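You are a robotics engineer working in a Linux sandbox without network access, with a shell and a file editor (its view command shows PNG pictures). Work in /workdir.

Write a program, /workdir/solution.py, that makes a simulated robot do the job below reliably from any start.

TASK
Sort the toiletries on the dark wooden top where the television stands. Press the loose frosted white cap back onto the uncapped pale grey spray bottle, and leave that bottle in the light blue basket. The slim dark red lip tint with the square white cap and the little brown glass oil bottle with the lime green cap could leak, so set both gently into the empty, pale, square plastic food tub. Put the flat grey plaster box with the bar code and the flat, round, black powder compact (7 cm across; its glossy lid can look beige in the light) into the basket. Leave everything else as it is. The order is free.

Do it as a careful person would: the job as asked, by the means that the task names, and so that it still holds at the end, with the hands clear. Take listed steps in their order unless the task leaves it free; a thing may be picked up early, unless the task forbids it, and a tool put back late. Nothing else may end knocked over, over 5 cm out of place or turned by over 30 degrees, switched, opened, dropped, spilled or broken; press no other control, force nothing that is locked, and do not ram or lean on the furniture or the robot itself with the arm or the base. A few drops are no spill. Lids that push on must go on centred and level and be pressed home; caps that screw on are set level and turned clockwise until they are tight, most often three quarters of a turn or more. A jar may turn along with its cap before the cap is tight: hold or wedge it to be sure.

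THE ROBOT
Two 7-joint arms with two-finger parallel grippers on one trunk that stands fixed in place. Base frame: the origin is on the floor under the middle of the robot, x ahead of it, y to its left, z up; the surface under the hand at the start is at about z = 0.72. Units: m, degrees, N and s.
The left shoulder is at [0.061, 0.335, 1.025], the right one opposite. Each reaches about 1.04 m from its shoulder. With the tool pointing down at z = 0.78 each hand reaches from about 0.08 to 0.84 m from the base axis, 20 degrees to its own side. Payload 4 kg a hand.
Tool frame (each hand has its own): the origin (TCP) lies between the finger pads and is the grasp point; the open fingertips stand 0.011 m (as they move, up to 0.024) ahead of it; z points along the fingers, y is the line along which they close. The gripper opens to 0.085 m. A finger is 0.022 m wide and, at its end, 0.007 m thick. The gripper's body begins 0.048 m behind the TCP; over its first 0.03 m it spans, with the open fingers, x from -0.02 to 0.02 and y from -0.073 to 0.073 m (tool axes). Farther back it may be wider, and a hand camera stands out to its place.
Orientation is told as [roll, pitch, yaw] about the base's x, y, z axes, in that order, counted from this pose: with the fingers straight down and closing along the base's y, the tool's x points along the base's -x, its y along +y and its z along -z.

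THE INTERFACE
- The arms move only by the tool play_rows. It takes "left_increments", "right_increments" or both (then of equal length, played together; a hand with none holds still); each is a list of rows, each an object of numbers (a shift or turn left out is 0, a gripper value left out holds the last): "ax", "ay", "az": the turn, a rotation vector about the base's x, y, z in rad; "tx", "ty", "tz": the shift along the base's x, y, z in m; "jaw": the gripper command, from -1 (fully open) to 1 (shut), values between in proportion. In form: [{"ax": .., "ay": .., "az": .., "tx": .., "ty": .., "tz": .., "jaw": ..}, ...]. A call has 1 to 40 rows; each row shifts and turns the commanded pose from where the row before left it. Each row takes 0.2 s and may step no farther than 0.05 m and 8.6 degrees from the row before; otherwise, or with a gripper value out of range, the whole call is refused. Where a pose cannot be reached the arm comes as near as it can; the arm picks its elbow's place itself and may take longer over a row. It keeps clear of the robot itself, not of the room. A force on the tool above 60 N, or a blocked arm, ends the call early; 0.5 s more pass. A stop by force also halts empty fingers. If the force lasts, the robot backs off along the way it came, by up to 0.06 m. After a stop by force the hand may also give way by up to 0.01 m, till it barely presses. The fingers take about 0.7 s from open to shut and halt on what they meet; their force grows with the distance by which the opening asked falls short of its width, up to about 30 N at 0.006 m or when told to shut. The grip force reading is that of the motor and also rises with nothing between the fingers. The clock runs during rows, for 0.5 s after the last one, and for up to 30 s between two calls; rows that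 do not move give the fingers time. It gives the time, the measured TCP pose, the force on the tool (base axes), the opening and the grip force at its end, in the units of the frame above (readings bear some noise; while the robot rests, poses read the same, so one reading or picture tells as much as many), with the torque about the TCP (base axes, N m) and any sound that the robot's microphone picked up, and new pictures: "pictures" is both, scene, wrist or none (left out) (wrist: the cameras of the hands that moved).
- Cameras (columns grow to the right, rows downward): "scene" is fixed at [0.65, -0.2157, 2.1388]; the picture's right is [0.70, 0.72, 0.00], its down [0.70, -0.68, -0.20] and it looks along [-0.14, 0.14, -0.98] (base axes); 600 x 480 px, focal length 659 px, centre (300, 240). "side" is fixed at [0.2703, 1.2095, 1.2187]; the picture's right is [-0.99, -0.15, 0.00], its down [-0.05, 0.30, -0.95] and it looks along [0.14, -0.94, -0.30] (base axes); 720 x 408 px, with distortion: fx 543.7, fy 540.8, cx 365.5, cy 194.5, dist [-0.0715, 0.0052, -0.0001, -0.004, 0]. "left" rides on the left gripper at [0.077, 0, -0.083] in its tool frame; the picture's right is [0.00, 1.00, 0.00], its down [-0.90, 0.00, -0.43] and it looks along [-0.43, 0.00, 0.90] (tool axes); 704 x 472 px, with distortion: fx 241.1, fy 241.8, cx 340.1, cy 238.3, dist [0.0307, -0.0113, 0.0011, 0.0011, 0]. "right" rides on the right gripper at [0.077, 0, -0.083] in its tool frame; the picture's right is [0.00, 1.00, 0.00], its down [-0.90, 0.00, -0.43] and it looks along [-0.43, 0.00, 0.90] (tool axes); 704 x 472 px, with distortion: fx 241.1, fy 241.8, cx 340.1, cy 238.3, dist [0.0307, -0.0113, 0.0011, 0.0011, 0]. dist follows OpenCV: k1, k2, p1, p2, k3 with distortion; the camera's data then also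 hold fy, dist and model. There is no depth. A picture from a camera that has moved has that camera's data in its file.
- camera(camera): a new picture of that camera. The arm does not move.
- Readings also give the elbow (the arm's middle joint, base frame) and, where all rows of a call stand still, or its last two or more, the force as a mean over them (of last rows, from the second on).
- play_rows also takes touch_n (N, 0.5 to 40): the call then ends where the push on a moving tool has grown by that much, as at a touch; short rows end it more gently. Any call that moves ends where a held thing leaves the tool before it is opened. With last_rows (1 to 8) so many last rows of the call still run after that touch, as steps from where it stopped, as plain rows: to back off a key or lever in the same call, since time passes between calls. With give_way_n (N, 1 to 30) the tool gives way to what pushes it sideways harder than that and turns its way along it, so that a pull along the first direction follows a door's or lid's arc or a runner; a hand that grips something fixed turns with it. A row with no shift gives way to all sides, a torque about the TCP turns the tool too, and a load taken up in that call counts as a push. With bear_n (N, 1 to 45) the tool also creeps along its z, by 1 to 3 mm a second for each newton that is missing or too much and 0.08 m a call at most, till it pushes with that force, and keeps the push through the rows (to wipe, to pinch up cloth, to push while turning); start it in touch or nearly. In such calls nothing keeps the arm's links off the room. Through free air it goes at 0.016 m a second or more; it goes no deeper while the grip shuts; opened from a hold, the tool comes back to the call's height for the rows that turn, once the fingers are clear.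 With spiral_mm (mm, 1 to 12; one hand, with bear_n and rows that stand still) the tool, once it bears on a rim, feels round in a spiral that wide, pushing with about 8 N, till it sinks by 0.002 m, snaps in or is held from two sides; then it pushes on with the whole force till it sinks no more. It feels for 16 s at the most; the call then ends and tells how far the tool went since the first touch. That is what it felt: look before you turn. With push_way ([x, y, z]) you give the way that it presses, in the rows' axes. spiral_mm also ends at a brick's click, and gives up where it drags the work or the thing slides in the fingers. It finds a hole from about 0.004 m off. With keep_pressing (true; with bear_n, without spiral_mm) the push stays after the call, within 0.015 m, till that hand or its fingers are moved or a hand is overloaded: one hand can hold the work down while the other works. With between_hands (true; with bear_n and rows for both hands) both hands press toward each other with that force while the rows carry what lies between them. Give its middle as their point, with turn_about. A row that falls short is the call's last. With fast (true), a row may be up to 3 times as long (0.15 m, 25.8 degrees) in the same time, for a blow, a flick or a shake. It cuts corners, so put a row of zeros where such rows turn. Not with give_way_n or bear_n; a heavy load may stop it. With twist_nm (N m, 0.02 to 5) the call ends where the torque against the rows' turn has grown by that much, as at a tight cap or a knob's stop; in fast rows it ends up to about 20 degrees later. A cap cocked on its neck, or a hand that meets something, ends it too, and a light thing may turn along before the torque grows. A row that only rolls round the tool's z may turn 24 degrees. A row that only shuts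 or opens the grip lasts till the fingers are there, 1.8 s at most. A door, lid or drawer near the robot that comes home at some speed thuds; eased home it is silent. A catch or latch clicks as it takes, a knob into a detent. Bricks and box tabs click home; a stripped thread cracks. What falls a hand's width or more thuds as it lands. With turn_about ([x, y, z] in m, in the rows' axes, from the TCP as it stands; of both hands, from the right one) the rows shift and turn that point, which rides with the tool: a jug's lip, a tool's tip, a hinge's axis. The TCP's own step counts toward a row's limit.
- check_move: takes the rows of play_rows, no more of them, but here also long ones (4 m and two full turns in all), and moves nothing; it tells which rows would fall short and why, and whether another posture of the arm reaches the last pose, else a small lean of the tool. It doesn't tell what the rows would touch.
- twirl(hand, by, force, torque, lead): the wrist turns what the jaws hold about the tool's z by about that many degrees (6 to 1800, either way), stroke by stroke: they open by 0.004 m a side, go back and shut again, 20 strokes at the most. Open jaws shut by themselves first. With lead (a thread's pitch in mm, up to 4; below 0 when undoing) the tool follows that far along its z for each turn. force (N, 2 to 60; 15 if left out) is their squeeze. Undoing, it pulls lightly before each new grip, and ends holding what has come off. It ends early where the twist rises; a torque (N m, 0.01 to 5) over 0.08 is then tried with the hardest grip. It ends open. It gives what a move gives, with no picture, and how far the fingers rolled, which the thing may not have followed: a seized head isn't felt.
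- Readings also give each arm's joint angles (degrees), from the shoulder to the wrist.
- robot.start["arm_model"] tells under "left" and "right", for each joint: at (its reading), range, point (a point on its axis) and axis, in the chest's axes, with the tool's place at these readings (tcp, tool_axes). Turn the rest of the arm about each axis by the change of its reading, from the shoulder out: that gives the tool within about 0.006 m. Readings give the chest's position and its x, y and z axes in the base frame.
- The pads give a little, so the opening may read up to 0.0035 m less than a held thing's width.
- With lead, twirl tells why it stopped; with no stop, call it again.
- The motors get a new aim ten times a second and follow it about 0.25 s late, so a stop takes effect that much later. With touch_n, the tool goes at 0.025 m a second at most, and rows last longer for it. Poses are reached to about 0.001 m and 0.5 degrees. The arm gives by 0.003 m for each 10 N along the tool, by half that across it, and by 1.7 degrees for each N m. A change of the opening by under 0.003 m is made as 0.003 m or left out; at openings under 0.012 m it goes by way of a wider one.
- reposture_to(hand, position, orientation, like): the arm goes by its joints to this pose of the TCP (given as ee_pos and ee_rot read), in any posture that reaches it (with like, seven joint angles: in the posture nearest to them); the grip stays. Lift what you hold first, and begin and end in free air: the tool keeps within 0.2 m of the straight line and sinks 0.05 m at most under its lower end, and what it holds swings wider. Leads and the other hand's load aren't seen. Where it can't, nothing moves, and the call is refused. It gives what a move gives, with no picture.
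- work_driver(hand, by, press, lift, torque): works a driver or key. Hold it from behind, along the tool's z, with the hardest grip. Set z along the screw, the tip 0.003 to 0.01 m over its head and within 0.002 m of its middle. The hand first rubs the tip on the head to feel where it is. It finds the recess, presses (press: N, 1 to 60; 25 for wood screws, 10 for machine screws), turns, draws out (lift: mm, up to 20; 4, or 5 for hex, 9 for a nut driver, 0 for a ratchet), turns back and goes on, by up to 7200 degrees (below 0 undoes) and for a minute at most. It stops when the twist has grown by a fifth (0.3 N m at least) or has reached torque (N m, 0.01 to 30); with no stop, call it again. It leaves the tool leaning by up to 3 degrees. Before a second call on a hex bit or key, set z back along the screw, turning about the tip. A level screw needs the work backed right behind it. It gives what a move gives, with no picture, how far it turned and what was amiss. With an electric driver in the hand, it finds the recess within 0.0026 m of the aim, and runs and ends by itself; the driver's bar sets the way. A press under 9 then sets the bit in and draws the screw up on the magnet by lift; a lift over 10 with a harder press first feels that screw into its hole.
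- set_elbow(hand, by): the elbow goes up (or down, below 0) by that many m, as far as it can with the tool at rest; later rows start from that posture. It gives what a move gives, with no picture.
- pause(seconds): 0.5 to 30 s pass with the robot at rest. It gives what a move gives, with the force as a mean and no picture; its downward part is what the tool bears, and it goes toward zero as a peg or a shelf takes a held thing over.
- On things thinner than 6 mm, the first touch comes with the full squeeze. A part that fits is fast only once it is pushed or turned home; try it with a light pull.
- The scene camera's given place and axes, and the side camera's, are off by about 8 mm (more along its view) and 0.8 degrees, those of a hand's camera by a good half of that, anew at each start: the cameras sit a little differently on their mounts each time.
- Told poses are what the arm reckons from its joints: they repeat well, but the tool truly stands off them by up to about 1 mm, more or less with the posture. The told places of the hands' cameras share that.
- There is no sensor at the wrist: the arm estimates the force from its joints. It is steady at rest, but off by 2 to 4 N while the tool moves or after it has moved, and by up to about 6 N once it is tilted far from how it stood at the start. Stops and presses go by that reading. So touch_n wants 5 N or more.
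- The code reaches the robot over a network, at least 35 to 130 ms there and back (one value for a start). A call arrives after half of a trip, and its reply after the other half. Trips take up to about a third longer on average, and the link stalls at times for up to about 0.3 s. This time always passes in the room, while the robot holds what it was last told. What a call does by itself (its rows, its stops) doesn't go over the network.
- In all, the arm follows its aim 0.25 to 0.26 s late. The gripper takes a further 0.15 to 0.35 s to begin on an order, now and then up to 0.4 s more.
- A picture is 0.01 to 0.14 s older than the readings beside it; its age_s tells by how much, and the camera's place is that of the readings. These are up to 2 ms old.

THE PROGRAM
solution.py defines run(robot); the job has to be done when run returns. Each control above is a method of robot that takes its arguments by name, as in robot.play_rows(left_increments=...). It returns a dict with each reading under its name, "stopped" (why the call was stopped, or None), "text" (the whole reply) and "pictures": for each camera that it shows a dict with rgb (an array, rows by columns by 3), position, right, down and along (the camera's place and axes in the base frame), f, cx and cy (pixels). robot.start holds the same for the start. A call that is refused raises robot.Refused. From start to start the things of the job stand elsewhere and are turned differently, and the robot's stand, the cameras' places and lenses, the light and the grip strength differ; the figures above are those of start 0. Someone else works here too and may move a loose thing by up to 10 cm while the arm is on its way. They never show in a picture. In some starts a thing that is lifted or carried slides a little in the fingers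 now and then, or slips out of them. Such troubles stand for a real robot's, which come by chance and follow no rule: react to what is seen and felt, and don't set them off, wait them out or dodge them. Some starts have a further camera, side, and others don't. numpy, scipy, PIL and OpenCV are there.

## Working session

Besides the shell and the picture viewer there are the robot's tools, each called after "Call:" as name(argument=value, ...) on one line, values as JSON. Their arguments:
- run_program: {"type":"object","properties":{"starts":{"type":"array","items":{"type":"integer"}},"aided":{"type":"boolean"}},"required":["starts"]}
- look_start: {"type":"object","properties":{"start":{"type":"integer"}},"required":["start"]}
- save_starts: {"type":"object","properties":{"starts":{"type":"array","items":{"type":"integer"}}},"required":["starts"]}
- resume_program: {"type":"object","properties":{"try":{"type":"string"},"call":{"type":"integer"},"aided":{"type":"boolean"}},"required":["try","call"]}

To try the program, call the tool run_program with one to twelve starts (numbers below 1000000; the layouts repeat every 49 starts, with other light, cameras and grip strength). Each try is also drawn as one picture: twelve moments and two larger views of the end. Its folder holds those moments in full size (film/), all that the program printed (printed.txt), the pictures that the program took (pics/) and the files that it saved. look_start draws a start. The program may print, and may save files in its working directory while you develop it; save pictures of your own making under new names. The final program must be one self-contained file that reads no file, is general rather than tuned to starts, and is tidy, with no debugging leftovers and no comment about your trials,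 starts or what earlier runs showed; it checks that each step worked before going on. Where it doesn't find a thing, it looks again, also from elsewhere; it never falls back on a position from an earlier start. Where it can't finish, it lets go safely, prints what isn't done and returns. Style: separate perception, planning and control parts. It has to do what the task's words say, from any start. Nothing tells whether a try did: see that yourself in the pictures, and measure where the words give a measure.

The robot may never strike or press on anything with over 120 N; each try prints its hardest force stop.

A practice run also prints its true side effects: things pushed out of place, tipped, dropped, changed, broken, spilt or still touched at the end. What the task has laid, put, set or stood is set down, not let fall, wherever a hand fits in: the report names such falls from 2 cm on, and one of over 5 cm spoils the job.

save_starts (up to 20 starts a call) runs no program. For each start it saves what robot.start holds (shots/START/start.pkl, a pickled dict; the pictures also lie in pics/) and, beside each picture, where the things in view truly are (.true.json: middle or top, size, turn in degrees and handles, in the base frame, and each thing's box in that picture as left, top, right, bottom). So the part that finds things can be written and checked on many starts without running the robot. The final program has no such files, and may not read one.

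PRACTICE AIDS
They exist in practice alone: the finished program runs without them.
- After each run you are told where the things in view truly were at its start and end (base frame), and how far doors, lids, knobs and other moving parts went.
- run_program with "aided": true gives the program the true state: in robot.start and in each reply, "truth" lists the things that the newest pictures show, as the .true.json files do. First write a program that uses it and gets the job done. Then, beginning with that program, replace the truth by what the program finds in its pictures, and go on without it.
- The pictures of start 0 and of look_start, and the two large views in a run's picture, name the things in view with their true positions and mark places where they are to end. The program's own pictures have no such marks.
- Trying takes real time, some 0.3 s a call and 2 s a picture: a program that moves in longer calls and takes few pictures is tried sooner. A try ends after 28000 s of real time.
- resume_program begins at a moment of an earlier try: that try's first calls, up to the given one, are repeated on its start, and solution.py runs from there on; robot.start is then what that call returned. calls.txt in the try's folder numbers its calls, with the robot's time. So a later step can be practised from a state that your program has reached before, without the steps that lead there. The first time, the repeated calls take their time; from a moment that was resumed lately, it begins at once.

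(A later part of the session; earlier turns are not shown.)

```bash
cd /workdir && ls -la . src dev runs && cat build.py && cat src/a_common.py
```

```text
.:
total 124
drwxr-xr-x  8 agent agent  4096 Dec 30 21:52 .
drwxr-xr-x 22 root  root   4096 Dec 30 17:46 ..
-rw-r--r--  1 agent agent   177 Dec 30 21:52 build.py
drwxr-xr-x  2 agent agent  4096 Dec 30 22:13 dev
-rw-r--r--  1 agent agent   359 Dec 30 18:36 lib_truth.py
drwxr-xr-x  2 agent agent  4096 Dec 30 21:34 pics
drwxr-xr-x 19 agent agent  4096 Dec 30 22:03 runs
drwxr-xr-x 51 agent agent  4096 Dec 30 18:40 shots
-rw-r--r--  1 agent agent 55237 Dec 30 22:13 sol_dev.py
-rw-r--r--  1 agent agent 26010 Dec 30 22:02 solution.py
drwxr-xr-x  2 agent agent  4096 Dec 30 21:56 src
drwxr-xr-x  3 agent agent  4096 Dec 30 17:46 start0

dev:
total 60
drwxr-xr-x 2 agent agent 4096 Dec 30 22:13 .
drwxr-xr-x 8 agent agent 4096 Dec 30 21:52 ..
-rw-r--r-- 1 agent agent 2325 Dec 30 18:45 base0.py
-rw-r--r-- 1 agent agent 3461 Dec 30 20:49 base1.py
-rw-r--r-- 1 agent agent  742 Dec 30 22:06 cal_test.py
-rw-r--r-- 1 agent agent 2604 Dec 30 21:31 calib_try.py
-rw-r--r-- 1 agent agent  736 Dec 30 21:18 cam.py
-rw-r--r-- 1 agent agent 1295 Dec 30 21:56 collect.py
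-rw-r--r-- 1 agent agent  575 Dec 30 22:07 det_test.py
-rw-r--r-- 1 agent agent  474 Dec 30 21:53 edge_test.py
-rw-r--r-- 1 agent agent  839 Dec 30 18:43 mont.py
-rw-r--r-- 1 agent agent 1286 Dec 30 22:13 plan_test.py
-rw-r--r-- 1 agent agent 3239 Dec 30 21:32 stereo_try.py
-rw-r--r-- 1 agent agent 3336 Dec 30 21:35 t1.py
-rw-r--r-- 1 agent agent 1900 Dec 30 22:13 util.py

runs:
total 76
drwxr-xr-x 19 agent agent 4096 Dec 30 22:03 .
drwxr-xr-x  8 agent agent 4096 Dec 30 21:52 ..
drwxr-xr-x  4 agent agent 4096 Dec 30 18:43 004_start0
drwxr-xr-x  4 agent agent 4096 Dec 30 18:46 005_start0
drwxr-xr-x  4 agent agent 4096 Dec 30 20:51 006_start0
drwxr-xr-x  4 agent agent 4096 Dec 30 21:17 007_start0
drwxr-xr-x  4 agent agent 4096 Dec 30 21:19 008_start0
drwxr-xr-x  4 agent agent 4096 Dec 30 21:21 009_start0
drwxr-xr-x  4 agent agent 4096 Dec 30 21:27 010_start0
drwxr-xr-x  4 agent agent 4096 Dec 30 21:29 011_start0
drwxr-xr-x  4 agent agent 4096 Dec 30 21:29 011_start11
drwxr-xr-x  4 agent agent 4096 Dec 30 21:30 011_start20
drwxr-xr-x  4 agent agent 4096 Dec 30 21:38 012_start0
drwxr-xr-x  4 agent agent 4096 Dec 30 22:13 013_start1
drwxr-xr-x  4 agent agent 4096 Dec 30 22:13 013_start12
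drwxr-xr-x  4 agent agent 4096 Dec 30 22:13 013_start14
drwxr-xr-x  4 agent agent 4096 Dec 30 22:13 013_start35
drwxr-xr-x  4 agent agent 4096 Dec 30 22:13 013_start4
drwxr-xr-x  4 agent agent 4096 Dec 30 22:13 013_start41

src:
total 68
drwxr-xr-x 2 agent agent  4096 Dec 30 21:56 .
drwxr-xr-x 8 agent agent  4096 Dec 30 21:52 ..
-rw-r--r-- 1 agent agent  8730 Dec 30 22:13 a_common.py
-rw-r--r-- 1 agent agent 23845 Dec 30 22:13 b_perception.py
-rw-r--r-- 1 agent agent 20232 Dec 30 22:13 c_planning.py
-rw-r--r-- 1 agent agent  2430 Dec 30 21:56 d_control.py
import glob,sys
parts=sorted(glob.glob('src/[a-e]_*.py'))+sys.argv[2:]
open(sys.argv[1] if len(sys.argv)>1 else 'solution.py','w').write(''.join(open(p).read() for p in parts))
"""Sort the toiletries on the television's top.

Parts, in this order:
  models      what the hand and the things of the job look like
  perception  pictures -> the top's edge, camera mounts, heights, poses of things
  planning    poses and paths that are within reach and keep clear of the room
  control     the two arms
  the job     the steps, each with its check
"""
from copy import copy
from dataclasses import dataclass, field, replace
from functools import lru_cache
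from itertools import combinations, product
from typing import Callable

import cv2
import numpy as np
from scipy import ndimage
from scipy.optimize import least_squares
from scipy.spatial.transform import Rotation

TOP = 0.72
HANDS = ("left", "right")
UP = np.array([0.0, 0.0, 1.0])


class Trouble(Exception):
    """A step did not go as planned; it may be tried again."""


def unit(v):
    return v / np.maximum(np.linalg.norm(v, axis=-1, keepdims=True), 1e-12)


def way(degrees):
    """The level unit vector with this azimuth."""
    a = np.radians(degrees)
    return np.stack([np.cos(a), np.sin(a), np.zeros_like(a)], -1)


def azimuth(v):
    return np.degrees(np.arctan2(v[..., 1], v[..., 0]))


def about_z(degrees):
    return Rotation.from_euler("z", degrees, degrees=True).as_matrix()


def signed_angle(a, b, axis):
    return np.degrees(np.arctan2(np.sum(np.cross(a, b) * axis, -1), np.sum(a * b, -1)))


def at_height(point, z):
    return np.array([point[0], point[1], z])


def level_distance(a, b):
    return float(np.linalg.norm(a[:2] - b[:2]))


def ramp(x, zero, one):
    """0 at `zero`, 1 at `one`, linear in between."""
    return np.clip((x - zero) / (one - zero), 0.0, 1.0)


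@dataclass(frozen=True)
class Pose:
    """A place `p` and axes `R` (as columns); both may hold many along leading dimensions."""
    p: np.ndarray
    R: np.ndarray

    def __getitem__(self, index):
        return Pose(self.p[index], self.R[index])

    def __matmul__(self, inner):
        return Pose(self.p + (self.R @ inner.p[..., None])[..., 0], self.R @ inner.R)

    def inverse(self):
        back = np.swapaxes(self.R, -1, -2)
        return Pose(-(back @ self.p[..., None])[..., 0], back)

    def apply(self, points):
        return self.p[..., None, :] + points @ np.swapaxes(self.R, -1, -2)

    def shifted(self, by):
        return Pose(self.p + by, self.R)

    @property
    def yaw(self):
        return azimuth(self.R[..., 0])

    @staticmethod
    def stack(poses):
        return Pose(np.array([a.p for a in poses]), np.array([a.R for a in poses]))


# ======================================================================================
# Models
# ======================================================================================

FULL_OPENING = 0.085
FINGERS_DOWN = np.diag([-1.0, 1.0, -1.0])
CAMERA_PITCH = 25.5
CAMERA_MOUNT = Pose(np.array([0.077, 0.0, -0.083]),
                    Rotation.from_euler("zy", [90, -CAMERA_PITCH], degrees=True).as_matrix())


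def fingertip(opening):
    """How far the fingertips stand ahead of the TCP."""
    return float(np.interp(opening, [0.0, 0.02, 0.039, 0.047, 0.068, 0.085],
                           [0.024, 0.024, 0.0225, 0.021, 0.0167, 0.011]))


def hand_links(opening):
    """The fingers and the palm in the tool frame: (half width in x, corners in y and z)."""
    y, z = opening / 2, fingertip(opening)
    knuckle = (y + 0.033, z - 0.046)
    driver = (0.066 + 0.09 * opening, -0.088 + 0.1 * (FULL_OPENING - opening))
    finger = [
        (0.011, [(y, z), (y + 0.007, z), (y + 0.012, z - 0.038), (y, z - 0.038)]),
        (0.0135, [(y + 0.008, z - 0.025), knuckle, (y + 0.004, z - 0.052)]),
        (0.0135, [knuckle, (y + 0.018, z - 0.058), (driver[0] - 0.02, driver[1] - 0.008), driver]),
        (0.0195, [(y + 0.002, z - 0.044), (y + 0.016, z - 0.046), (0.022, -0.088), (0.006, -0.082)]),
    ]
    other = [(half, [(-a, b) for a, b in corners]) for half, corners in finger]
    palm = (0.02, [(-0.018, -0.05), (0.018, -0.05), (0.04, -0.08), (-0.04, -0.08)])
    return finger + other + [palm]


@lru_cache(None)
def outline(length, width, corner, gap):
    """Points about `gap` apart round a rectangle with rounded corners, and their outward normals."""
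    a, b = length / 2 - corner, width / 2 - corner
    points, normals = [], []
    for k, (centre, run) in enumerate([((a, b), b), ((-a, b), a), ((-a, -b), b), ((a, -b), a)]):
        centre, n = np.array([*centre, 0.0]), round(2 * run / gap)
        for i in range(n):
            points.append(centre + corner * way(90.0 * k) - way(90.0 * k + 90) * 2 * run * (i + 0.5) / n)
            normals.append(way(90.0 * k))
        n = round(corner * np.pi / 2 / gap)
        for i in range(n):
            normals.append(way(90.0 * (k + (i + 0.5) / n)))
            points.append(centre + corner * normals[-1])
    return np.array(points), np.array(normals)


@dataclass(frozen=True)
class Colours:
    """How the top of a thing looks, in logarithms of the pixel values."""
    red: float          # red less green
    blue: float         # blue less green
    light: float        # brightness less that of the picture's bright parts
    contrast: float     # brightness less that just outside its outline
    spread: float       # from its dark parts to its bright ones


@dataclass(frozen=True)
class Thing:
    """A thing as it stands; its frame lies in the middle of its foot, x along its length."""
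    name: str
    top: tuple                          # length, width and corner radius of its top face
    height: float
    looks: Callable[[Colours], float]   # 0 to 1: how well these colours fit
    rim: float = 0.0                    # for an open container, the width of its rim
    girth: float = 0.0                  # its diameter, where that exceeds the top's
    grips: tuple = ()                   # how high above its foot the pads may end, best first
    play: float = 0.008                 # room on either side between it and the open pads
    squeeze: float = 0.008              # by how much the opening asked falls short of its width

    @property
    def round(self):
        return 2 * self.top[2] >= self.top[0]

    @property
    def symmetry(self):
        return 90 if self.top[0] == self.top[1] else 180

    @property
    def footprint(self):
        return (self.girth, self.girth, self.girth / 2) if self.girth else self.top

    def edges(self, gap):
        """Points on the outline of its top, in its own frame, and their normals."""
        insets = [0.0, self.rim] if self.rim > 0.004 else [0.0]
        rings = [self.ring(inset, gap) for inset in insets]
        return np.vstack([r[0] for r in rings]), np.vstack([r[1] for r in rings])

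    def ring(self, inset, gap):
        length, width, corner = self.top
        points, normals = outline(length - 2 * inset, width - 2 * inset, max(corner - inset, 0.0), gap)
        return points + self.height * UP, normals


def pale_blue(c):
    return ramp(c.blue - c.red, 0.03, 0.12) * ramp(c.blue - c.red, 0.9, 0.6) * ramp(c.light, -0.9, -0.5)


def neutral(c):
    return ramp(abs(c.red) + abs(c.blue), 0.45, 0.28)


def plain_white(c):
    return neutral(c) * ramp(c.light, -0.9, -0.4) * ramp(c.spread, 0.5, 0.25) * ramp(c.contrast, 0.0, 0.2)


def lime(c):
    return ramp(c.blue, -0.25, -0.45) * ramp(c.red, -0.5, -0.3) * ramp(c.red, 0.15, 0.05)


def printed_grey(c):
    return neutral(c) * ramp(c.spread, 0.12, 0.25) * ramp(c.light, -1.3, -0.9)


def glossy_black(c):
    return ramp(abs(c.red) + abs(c.blue), 0.6, 0.35) * (1 - 0.25 * ramp(c.light, -0.6, -0.2))


BASKET = Thing("basket", (0.2275, 0.1675, 0.056), 0.108, pale_blue, rim=0.0065)
TUB = Thing("tub", (0.092, 0.092, 0.02), 0.05, lambda c: neutral(c) * ramp(c.light, -1.0, -0.6), rim=0.003)
BOTTLE = Thing("spray bottle", (0.0205, 0.0205, 0.01025), 0.132, plain_white, girth=0.039)
CAP = Thing("cap", (0.0385, 0.0385, 0.01925), 0.036, plain_white, grips=(0.0175,), squeeze=0.0055)
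TINT = Thing("lip tint", (0.0175, 0.0175, 0.001), 0.101, plain_white, grips=(0.074, 0.08, 0.086), play=0.006)
OIL = Thing("oil bottle", (0.015, 0.015, 0.0075), 0.073, lime, girth=0.021, grips=(0.03, 0.038), squeeze=0.011)
PLASTERS = Thing("plaster box", (0.06, 0.047, 0.0), 0.018, printed_grey, grips=(0.004, 0.007, 0.01),
                 play=0.006, squeeze=0.004)
COMPACT = Thing("powder compact", (0.0675, 0.0675, 0.03375), 0.017, glossy_black, grips=(0.003, 0.005, 0.007))
THINGS = (BASKET, TUB, BOTTLE, CAP, TINT, OIL, PLASTERS, COMPACT)

FLOOR = 0.003           # thickness of the containers' floors
WALL_SLOPE = 0.16       # how far their walls draw in per metre of depth
CAP_SEAT = 0.102        # height above the bottle's foot of the cap's rim when it is on
```

```bash
cd /workdir && cat src/b_perception.py
```

```text
# ======================================================================================
# Perception: pictures
# ======================================================================================

@dataclass(frozen=True)
class Grid:
    """A level patch of square cells; rows run along the frame's x, columns along its y."""
    frame: Pose
    shape: tuple
    cell: float

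    @staticmethod
    def around(point, radius, cell):
        n = 2 * round(radius / cell) + 1
        corner = at_height(point[:2] - (n // 2) * cell, 0.0)
        return Grid(Pose(corner, np.eye(3)), (n, n), cell)

    def place(self, row, column, z):
        local = np.stack(np.broadcast_arrays(row * self.cell, column * self.cell, z), -1)
        return self.frame.p + local @ self.frame.R.T

    def places(self, z):
        return self.place(*np.indices(self.shape), z)

    def index(self, points):
        return ((points - self.frame.p) @ self.frame.R)[..., :2] / self.cell


class View:
    """An undistorted picture, the pose of its camera, and which pixels show the room."""

    def __init__(self, camera, picture, opening=None):
        self.camera, self.opening = camera, opening
        raw = np.ascontiguousarray(picture["rgb"], np.uint8)
        self.size = raw.shape[1::-1]
        self.K = np.array([[picture["f"], 0, picture["cx"]],
                           [0, picture.get("fy", picture["f"]), picture["cy"]], [0, 0, 1.0]])
        maps = cv2.initUndistortRectifyMap(self.K, np.array(picture.get("dist", [0] * 5), float),
                                           None, self.K, self.size, cv2.CV_32FC1)
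        self.rgb = cv2.remap(raw, *maps, cv2.INTER_CUBIC)
        covered = cv2.remap(np.ones(raw.shape[:2], np.uint8), *maps, cv2.INTER_NEAREST)
        self.covered = cv2.erode(covered, np.ones((5, 5)), borderValue=0)
        self.smooth = cv2.GaussianBlur(self.rgb.astype(np.float32), (0, 0), 0.7)
        self.soft = np.log(self.smooth + 20)
        self.white = float(np.percentile(self.soft[::4, ::4].mean(2), 90))
        axes = np.column_stack([picture[k] for k in ("right", "down", "along")])
        self.told = Pose(np.array(picture["position"], float), Rotation.from_matrix(axes).as_matrix())
        self.tool = self.told @ CAMERA_MOUNT.inverse()
        self.remount(None)

    def remount(self, error):
        """Take the camera to sit off its told pose by `error` (None where that is not known)."""
        self.pose = self.told if error is None else self.told @ error
        self.mask = self.covered.copy()
        if self.camera in HANDS:
            for half, corners in hand_links(self.opening):
                link = np.array([(x, *c) for x in (-half, half) for c in corners])
                self.hide(self.tool.apply(link), 18 if error is None else 4)

    def hide(self, points, margin):
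        """Mask the outline of these points, widened by so many pixels."""
        hull = cv2.convexHull(np.clip(self.project(points), -5000, 5000).astype(np.int32))
        cv2.fillConvexPoly(self.mask, hull, 0)
        cv2.polylines(self.mask, [hull], True, 0, 2 * margin)

    def project(self, points):
        q = (points - self.pose.p) @ self.pose.R @ self.K.T
        return np.where(q[..., 2:] > 1e-3, q[..., :2] / np.maximum(q[..., 2:], 1e-3), -1e4)

    def sample(self, image, points, mode=cv2.INTER_LINEAR):
        pixels = self.project(points).astype(np.float32).reshape(-1, points.shape[-2], 2)
        return cv2.remap(image, pixels, None, mode).reshape(points.shape[:-1] + image.shape[2:])

    def shows(self, points):
        return self.sample(self.mask, points, cv2.INTER_NEAREST) > 0

    def pixel_size(self, points):
        return ((points - self.pose.p) @ self.pose.R[:, 2]) / self.K[0, 0]

    def flatten(self, grid, z):
        """The picture as seen on the level plane at height z, and which cells it shows."""
        origin = grid.place(0, 0, z)
        steps = [grid.place(0, 1, z) - origin, grid.place(1, 0, z) - origin, origin - self.pose.p]
        H = self.K @ self.pose.R.T @ np.column_stack(steps)
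        size, inverse = grid.shape[::-1], cv2.WARP_INVERSE_MAP
        image = cv2.warpPerspective(self.soft, H, size, flags=inverse | cv2.INTER_LINEAR)
        shown = cv2.warpPerspective(self.mask, H, size, flags=inverse | cv2.INTER_NEAREST)
        rows, columns = np.ogrid[:grid.shape[0], :grid.shape[1]]
        ahead = H[2, 0] * columns + H[2, 1] * rows + H[2, 2] > 0.02
        return image, (cv2.erode(shown, np.ones((3, 3))) > 0) & ahead


def gradients(image):
    """Change per cell along the rows' and the columns' index."""
    return (cv2.Sobel(image, cv2.CV_32F, 0, 1, scale=1 / 8), cv2.Sobel(image, cv2.CV_32F, 1, 0, scale=1 / 8))


def find_front_edge(views):
    """A frame on the straight edge where the bright floor gives way to the dark top.

    Its x points from the edge into the top, its y along the edge.
    """
    grid = Grid.around(np.array([0.45, 0.0]), 0.9, 0.005)
    places = grid.places(TOP)
    angles, bin_width, bins = np.arange(-80.0, 80.0, 0.5), 0.01, 100
    votes = np.zeros((len(angles), bins))
    for view in views:
        image, shown = view.flatten(grid, TOP)
        white = np.percentile(view.soft[..., 0], 90)
        bright = ramp(image[..., 0] - white, -0.7, -0.35).astype(np.float32)
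        darker = -np.stack(gradients(cv2.GaussianBlur(bright, (0, 0), 1.0)), -1)
        strength = np.linalg.norm(darker, axis=-1)
        wide = cv2.blur(bright, (17, 17))
        ok = shown & (strength > 0.08) & (wide > 0.25) & (wide < 0.75)
        spots, toward, weight = places[ok], azimuth(darker[ok]), strength[ok]
        for row, angle in enumerate(angles):
            near = np.abs(toward - angle) < 6
            votes[row] += np.histogram(spots[near] @ way(angle), bins, (0, bins * bin_width),
                                       weights=weight[near])[0]
    votes = ndimage.gaussian_filter(votes, (1.5, 0.8))
    votes[:, :10] = 0
    row, column = np.unravel_index(votes.argmax(), votes.shape)
    return Pose(way(angles[row]) * (column + 0.5) * bin_width, about_z(angles[row]))


def find_blue_patch(views, edge):
    """How far along the edge the largest light blue patch lies."""
    grid = Grid(edge.shifted(-edge.R[:, 1]), (20, 200), 0.01)
    evidence = np.zeros(grid.shape[1])
    for view in views:
        image, shown = view.flatten(grid, TOP + 0.07)
        red, green, blue = np.moveaxis(image, -1, 0)
        bright = ramp(blue - np.percentile(view.soft[..., 2], 90), -1.0, -0.5)
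        evidence += (shown * bright * ramp(blue - red, 0.1, 0.3) * ramp(green - red, 0.05, 0.15)).sum(0)
    return ndimage.gaussian_filter1d(evidence, 8).argmax() * grid.cell - 1.0


# ======================================================================================
# Perception: how a hand's camera really sits
# ======================================================================================

def landmarks(view):
    """Rays (camera frame) and descriptors of the picture's distinct spots."""
    grey = (255 * (cv2.cvtColor(view.rgb, cv2.COLOR_RGB2GRAY) / 255.0) ** 0.7).astype(np.uint8)
    spots, codes = cv2.SIFT_create(1500, contrastThreshold=0.015).detectAndCompute(grey, view.mask)
    if len(spots) < 2:
        return np.zeros((0, 3)), np.zeros((0, 128), np.float32)
    pixels = np.array([(s.pt[0] - 0.25, s.pt[1] - 0.25, 1.0) for s in spots])
    return unit(pixels @ np.linalg.inv(view.K).T), np.sqrt(codes / codes.sum(1, keepdims=True))


def match(codes_a, codes_b):
    """Indices of the descriptors that clearly belong together."""
    likeness = codes_a @ codes_b.T
    rows, best = np.arange(len(likeness)), likeness.argmax(1)
    second = np.partition(likeness, -2, axis=1)[:, -2]
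    ok = (1 - likeness[rows, best] < 0.56 * (1 - second)) & (likeness.argmax(0)[best] == rows)
    return rows[ok], best[ok]


def fingertip_edges():
    """Points on the silhouette of the fully open pads (tool frame), the edges' ways and normals."""
    half, gap, tip = FINGER_MODEL
    rows = []
    for s in (-1, 1):
        rows += [((half, s * (gap + y), tip), (0, 1, 0), (0, 0, 1)) for y in np.linspace(0.002, 0.005, 8)]
        rows += [((x, s * gap, tip), (1, 0, 0), (0, -s, 0)) for x in np.linspace(-0.005, 0.008, 10)]
        rows += [((-half, s * gap, tip - z), (0, 0, 1), (0, -s, 0)) for z in np.linspace(0.004, 0.018, 10)]
    return np.moveaxis(np.array(rows), 1, 0)


FINGER_MODEL = (0.011, 0.0426, 0.0085)


def find_mount_error(views):
    """How the camera sits off its told pose, from pictures with open fingers; None if unsure.

    The rays to each spot of the room have to meet, and the fingertips have to show where they are.
    """
    marks = [landmarks(view) for view in views]
    pairs = []
    for a, b in combinations(range(len(views)), 2):
        apart = np.linalg.norm(views[a].told.p - views[b].told.p)
        if 0.03 < apart < 0.25 and len(marks[a][0]) and len(marks[b][0]):
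            i, j = match(marks[a][1], marks[b][1])
            pairs.append((views[a].told, views[b].told, marks[a][0][i], marks[b][0][j]))
    if len(views) < 4 or sum(len(pair[2]) for pair in pairs) < 200:
        return None
    focal = views[0].K[0, 0]
    tips, tip_ways, tip_normals = fingertip_edges()
    backlit = copy(views[0])
    backlit.smooth = np.percentile([view.smooth for view in views], 85, axis=0).astype(np.float32)

    def error_of(x):
        return Pose(x[:3], Rotation.from_rotvec(x[3:]).as_matrix())

    def room_misses(x):
        error, pixels = error_of(x), []
        for told_a, told_b, rays_a, rays_b in pairs:
            a, b = told_a @ error, told_b @ error
            rays_a, rays_b = rays_a @ a.R.T, rays_b @ b.R.T
            plane_a, plane_b = np.cross(a.p - b.p, rays_a), np.cross(a.p - b.p, rays_b)
            pixels.append(focal * np.sum(plane_a * rays_b, 1) / np.sqrt(np.sum(plane_a ** 2 + plane_b ** 2, 1)))
        return np.concatenate(pixels)

    def tip_misses(x, rays):
        camera = CAMERA_MOUNT @ error_of(x)
        return focal * np.sum(unit(np.cross(tips - camera.p, tip_ways)) * (rays @ camera.R.T), 1)

    def solve(misses, x, spread):
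        return least_squares(misses, x, loss="cauchy", f_scale=spread, x_scale=1e-3).x

    plausible = np.abs(room_misses(np.zeros(6))) < 12
    x = solve(lambda x: np.r_[room_misses(x)[plausible], 100 * x], np.zeros(6), 2.0)
    for reach, spread in ((0.005, 1.0), (0.001, 0.4)):
        backlit.pose = CAMERA_MOUNT @ error_of(x)
        _, shift, _ = trace_edges(backlit, tips, tip_normals, tip_ways, reach)
        rays = unit(backlit.pose.inverse().apply(tips + shift[:, None] * tip_normals))
        x = solve(lambda x: np.r_[room_misses(x)[plausible], np.tile(tip_misses(x, rays), 10)], x, spread)
    return error_of(x)


# ======================================================================================
# Perception: things
# ======================================================================================

@dataclass(frozen=True)
class Sighting:
    pose: Pose
    support: float      # the share of its visible outline that the pictures bear out
    likeness: float     # how well its colours fit

    @property
    def score(self):
        return self.support * self.likeness


def edge_field(views, grid, z):
    """Edge directions (as doubled angles) on a plane, averaged: only what lies in it adds up."""
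    field_sum, weights = np.zeros(grid.shape, np.complex64), np.zeros(grid.shape, np.float32)
    places = grid.places(z).astype(np.float32)
    for view in views:
        image, shown = view.flatten(grid, z)
        if shown.any():
            gx, gy = gradients(image)
            xx, yy, xy = (cv2.transform(a, np.full((1, 3), 1 / 3)) for a in (gx * gx, gy * gy, gx * gy))
            offset = places - view.pose.p.astype(np.float32)
            weight = shown / np.einsum("ijk,ijk->ij", offset, offset) ** 2
            field_sum += (xx - yy + 2j * xy) * (weight / (xx + yy + 0.04 ** 2))
            weights += weight
    return field_sum / np.maximum(weights, 1e-6)


def outline_peaks(thing, field, grid, z, count):
    """The poses at which the thing's outline best follows the edges of a field."""
    points, normals = thing.edges(grid.cell)
    radius = np.hypot(*thing.top[:2]) / 2
    half = int(radius / grid.cell) + 3
    turns = 1 if thing.round else int(np.ceil(np.radians(thing.symmetry) * radius / (1.5 * grid.cell)))
    yaws = np.arange(turns) * thing.symmetry / turns
    parts = [cv2.GaussianBlur(part, (0, 0), 0.6) for part in (field.real.copy(), field.imag.copy())]
    best, best_yaw = np.zeros(grid.shape, np.float32), np.zeros(grid.shape)
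    for yaw in yaws:
        cells = np.round((points @ about_z(yaw).T)[:, :2] / grid.cell).astype(int) + half
        kernel = np.zeros((2 * half + 1,) * 2, complex)
        np.add.at(kernel, tuple(cells.T), np.exp(2j * np.radians(azimuth(normals) + yaw)) / len(points))
        response = sum(cv2.filter2D(part, -1, k.astype(np.float32), borderType=cv2.BORDER_CONSTANT)
                       for part, k in zip(parts, (kernel.real, kernel.imag)))
        best_yaw[response > best] = yaw
        best = np.maximum(best, response)
    rows, columns = np.nonzero((best == cv2.dilate(best, np.ones((7, 7)))) & (best > 0.12))
    order = np.argsort(-best[rows, columns])[:count]
    return [(best[r, c], Pose(grid.place(r, c, z - thing.height), grid.frame.R @ about_z(best_yaw[r, c])))
            for r, c in zip(rows[order], columns[order])]


def colours_at(thing, pose, views):
    """The colours of the thing's top if it stood at this pose; None if no picture shows it."""
    short = thing.top[1]
    insets = [thing.rim / 2] if thing.rim else np.array([0.14, 0.24, 0.34, 0.44]) * short
    inside = pose.apply(np.vstack([thing.ring(float(inset), short / 12)[0] for inset in insets]))
    outside = pose.apply(thing.ring(-0.004, short / 12)[0])
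    rows = []
    for view in sorted(views, key=lambda v: np.linalg.norm(v.pose.p - pose.p))[:8]:
        shown, shown_outside = view.shows(inside), view.shows(outside)
        if shown.mean() > 0.5 and shown_outside.mean() > 0.3:
            colours = view.sample(view.soft, inside)[shown]
            red, green, blue = np.median(colours, 0)
            dark, light, bright = np.percentile(colours.mean(1), [10, 50, 90])
            around = np.median(view.sample(view.soft, outside)[shown_outside].mean(1))
            rows.append((red - green, blue - green, light - view.white, light - around, bright - dark))
    return Colours(*np.median(rows, 0)) if rows else None


def trace_edges(view, points, normals, ways, reach):
    """For points of an outline: whether the view shows them, how far along the normal an edge
    lies, and how sharp that edge is (little where it runs across the outline's way)."""
    size = view.pixel_size(points)
    offsets = np.linspace(-1, 1, 21) * (reach + 1.5 * size)[:, None]
    lines = points[:, None] + offsets[..., None] * normals[:, None]
    colours = view.sample(view.smooth, lines)
    gap = offsets[:, 1] - offsets[:, 0]
    slope = np.linalg.norm(colours[:, 2:] - colours[:, :-2], axis=-1) * (size / (2 * gap))[:, None]
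    inner = slope[:, 1:-1]
    peaks = inner * (inner >= slope[:, :-2]) * (inner > slope[:, 2:])
    at = (peaks * np.exp(-0.5 * (offsets[:, 2:-2] / reach) ** 2)).argmax(1)
    rows = np.arange(len(at))
    before, peak, after = slope[rows, at], slope[rows, at + 1], slope[rows, at + 2]
    between = np.clip(0.5 * (after - before) / np.maximum(2 * peak - before - after, 1e-6), -1, 1)
    aside = view.sample(view.smooth, lines[rows, at + 2, None] + (ways * size[:, None])[:, None] * [[-1], [1]])
    crossing = np.linalg.norm(aside[:, 1] - aside[:, 0], axis=-1) / 2
    level = np.linalg.norm(colours[rows, at + 2], axis=-1) + 35
    shown = view.shows(lines[:, ::10]).all(1)
    return shown, offsets[rows, at + 2] + gap * between, (peaks[rows, at] - 2.5 * crossing) / level


def fit_outline(thing, pose, views, free="xy", reach=0.003):
    """Move the pose till the thing's outline lies on the pictures' edges; also gives the support.

    `free` names what may change besides the turn about its axis: x, y, z and t for the tilt.
    """
    local, local_normals = thing.edges(min(thing.top[1] / 14, 0.004))
    views = sorted(views, key=lambda v: np.linalg.norm(v.pose.p - pose.p))[:8]
    stiffness = np.array([1e-6 if c in free else 1e6 for c in "xyztt"] + [1e6 if thing.round else 1e-9, 0.05])
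    support = 0.0
    for window in (reach, reach / 2, 0.001, 0.001):
        points, normals, axis = pose.apply(local), local_normals @ pose.R.T, pose.R[:, 2]
        centre = pose.p + thing.height * axis
        rows, shifts, weights, sizes, votes = [], [], [], [], []
        for view in views:
            shown, shift, step = trace_edges(view, points, normals, np.cross(axis, normals), window)
            rays = unit(points - view.pose.p)
            lever = normals - axis * (np.sum(rays * normals, 1) / (rays @ axis))[:, None]
            jacobian = np.column_stack([lever @ pose.R, np.cross(points - centre, lever) @ pose.R, np.ones(len(rays))])
            rows.append(jacobian[shown])
            shifts.append(shift[shown])
            weights.append(ramp(step, 0.005, 0.025)[shown])
            sizes.append(view.pixel_size(points)[shown])
            votes.append(np.full(shown.sum(), shown.mean()))
        rows, shifts, weights, sizes, votes = map(np.concatenate, (rows, shifts, weights, sizes, votes))
        if len(rows) < 0.3 * len(local):
            return pose, 0.0
        x, tolerance = np.zeros(7), 0.0003 + 0.5 * sizes
        for widen in (4, 2, 1, 1):
            agree = 1 / (1 + ((shifts - rows @ x) / (widen * tolerance)) ** 2)
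            weight = weights * agree * (0.001 / tolerance) ** 2
            weight /= max(weight.sum(), 1e-9)
            x = np.linalg.solve(rows.T * weight @ rows + np.diag(stiffness), rows.T * weight @ shifts)
        near = np.abs(shifts - rows @ np.r_[x[:6], np.clip(x[6], -0.0008, 0.0008)]) < 1.3 * tolerance
        support = float(np.average(weights * near, weights=votes / sizes ** 2))
        turned = pose.R @ Rotation.from_rotvec(x[3:6]).as_matrix()
        pose = Pose(centre + pose.R @ x[:3] - thing.height * turned[:, 2], turned)
    return pose, support


def sightings(thing, views, grid, foot, free="xy", count=12):
    """Places on a grid where the pictures show this thing with its foot at that height, best first."""
    z = foot + thing.height
    rated = []
    for strength, pose in outline_peaks(thing, edge_field(views, grid, z), grid, z, count):
        colours = colours_at(thing, pose, views)
        if colours:
            rated.append((strength * thing.looks(colours), pose))
    found = []
    for merit, pose in sorted(rated, key=lambda r: -r[0])[:3]:
        if merit > 0.02:
            pose, support = fit_outline(thing, pose, views, free, 2 * grid.cell)
            colours = colours_at(thing, pose, views)
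            found.append(Sighting(pose, support, float(thing.looks(colours)) if colours else 0.0))
    return sorted(found, key=lambda s: -s.score)


# ======================================================================================
# Perception: heights
# ======================================================================================

def stereo_points(a, b):
    """Points of the room from two pictures taken side by side from above."""
    focal, width, height = a.K[0, 0], 680, 520
    base = np.linalg.norm(b.pose.p - a.pose.p)
    right = (b.pose.p - a.pose.p) / base
    along = unit(right * right[2] - UP)
    axes = np.column_stack([right, np.cross(along, right), along])
    above = (a.pose.p[2] + b.pose.p[2]) / 2 - TOP
    least = int(0.85 * focal * base / (above + 0.1))
    span = 16 * int(np.clip((focal * base / max(above - 0.16, 0.04) - least) // 16 + 1, 3, 10))
    images, masks, centres = [], [], [width / 2 + 80 - least / 2, width / 2 + 80 + least / 2]
    for view, centre in zip((a, b), centres):
        K = np.array([[focal, 0, centre], [0, focal, height / 2], [0, 0, 1]])
        H = K @ axes.T @ view.pose.R @ np.linalg.inv(view.K)
        images.append(cv2.warpPerspective((255 * (view.smooth / 255) ** 0.6).astype(np.uint8), H, (width, height)))
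        masks.append(cv2.warpPerspective(view.mask, H, (width, height), flags=cv2.INTER_NEAREST) > 0)
    matcher = cv2.StereoSGBM_create(0, span, 5, P1=600, P2=2400, disp12MaxDiff=1, preFilterCap=31,
                                    uniquenessRatio=12, speckleWindowSize=40, speckleRange=1,
                                    mode=cv2.STEREO_SGBM_MODE_HH)
    disparity = matcher.compute(*images) / 16
    texture = cv2.blur(np.abs(gradients(cv2.cvtColor(images[0], cv2.COLOR_RGB2GRAY))[1]), (3, 3))
    rows, columns = np.nonzero((disparity > 0) & masks[0] & (texture > 1.5))
    disparity = disparity[rows, columns]
    partners = np.maximum(np.round(columns - disparity).astype(int), 0)
    differs = np.abs(images[0][rows, columns].astype(int) - images[1][rows, partners]).max(1)
    rays = np.column_stack([(columns - centres[0]) / focal, (rows - height / 2) / focal, np.ones(len(rows))])
    points = a.pose.p + rays @ axes.T * (focal * base / (disparity + least))[:, None]
    return points[masks[1][rows, partners] & (differs < 45)]


def find_relief(views, grid):
    """For each cell, the greatest height that several pairs of pictures agree on (else the top's)."""
    shape, lowest = (*grid.shape, 64), TOP - 4 * grid.cell
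    votes, hit = np.zeros(shape, np.uint8), np.zeros(shape, bool)
    for a, b in combinations(views, 2):
        apart = b.pose.p - a.pose.p
        if a.camera == b.camera and 0.03 < np.linalg.norm(apart) < 0.16 and abs(unit(apart)[2]) < 0.55:
            points = stereo_points(a, b)
            cells = np.round(np.column_stack([grid.index(points), (points[:, 2] - lowest) / grid.cell])).astype(int)
            seen = np.zeros(shape, bool)
            seen[tuple(cells[((cells >= 0) & (cells < shape)).all(1)].T)] = True
            hit |= seen
            votes += ndimage.maximum_filter(seen, (2, 2, 3))
    solid = hit & (votes >= 3)
    parts, _ = ndimage.label(ndimage.maximum_filter(solid, 2))
    solid &= np.bincount(parts[solid], minlength=parts.max() + 1)[parts] >= 10
    return np.maximum(lowest + grid.cell * (solid * np.arange(shape[2])).max(2), TOP)


def find_wall(views, grid):
    """For each column of the grid, the first row that is taken by the television; None if unseen.

    The television is the space above the top that looks black from everywhere. Beside it, the
    hands may go a little deeper.
    """
    black, seen = np.zeros(grid.shape), np.zeros(grid.shape)
    front = slice(round(0.06 / grid.cell), round(0.21 / grid.cell))
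    for view in views:
        on_top, shown = view.flatten(grid, TOP)
        if shown[front].any():
            wood = np.exp(np.percentile(on_top.max(2)[front][shown[front]], 30)) - 20
            image, shown = view.flatten(grid, TOP + 0.08)
            black += shown & (np.exp(image.max(2)) - 20 < 0.6 * wood)
            seen += shown
    depth = round(0.045 / grid.cell)
    is_black = (black > 0.8 * seen).astype(np.uint8)
    thick = cv2.morphologyEx(is_black, cv2.MORPH_OPEN, np.ones((depth | 1, 5)), borderValue=0)
    parts, count = ndimage.label(thick)
    if not count:
        return None
    screen = parts == np.bincount(parts[parts > 0]).argmax()
    face = int(np.median(screen.argmax(0)[screen.any(0)]))
    behind = slice(face + depth // 2, face + 2 * depth)
    taken = black[behind].sum(0) >= 0.6 * seen[behind].sum(0)
    taken = ndimage.minimum_filter1d(ndimage.maximum_filter1d(taken, 2 * depth + 1), 2 * depth + 1)
    runs, _ = ndimage.label(taken)
    return np.where(np.isin(runs, runs[screen.any(0) & taken]), face, face + round(0.06 / grid.cell))
```

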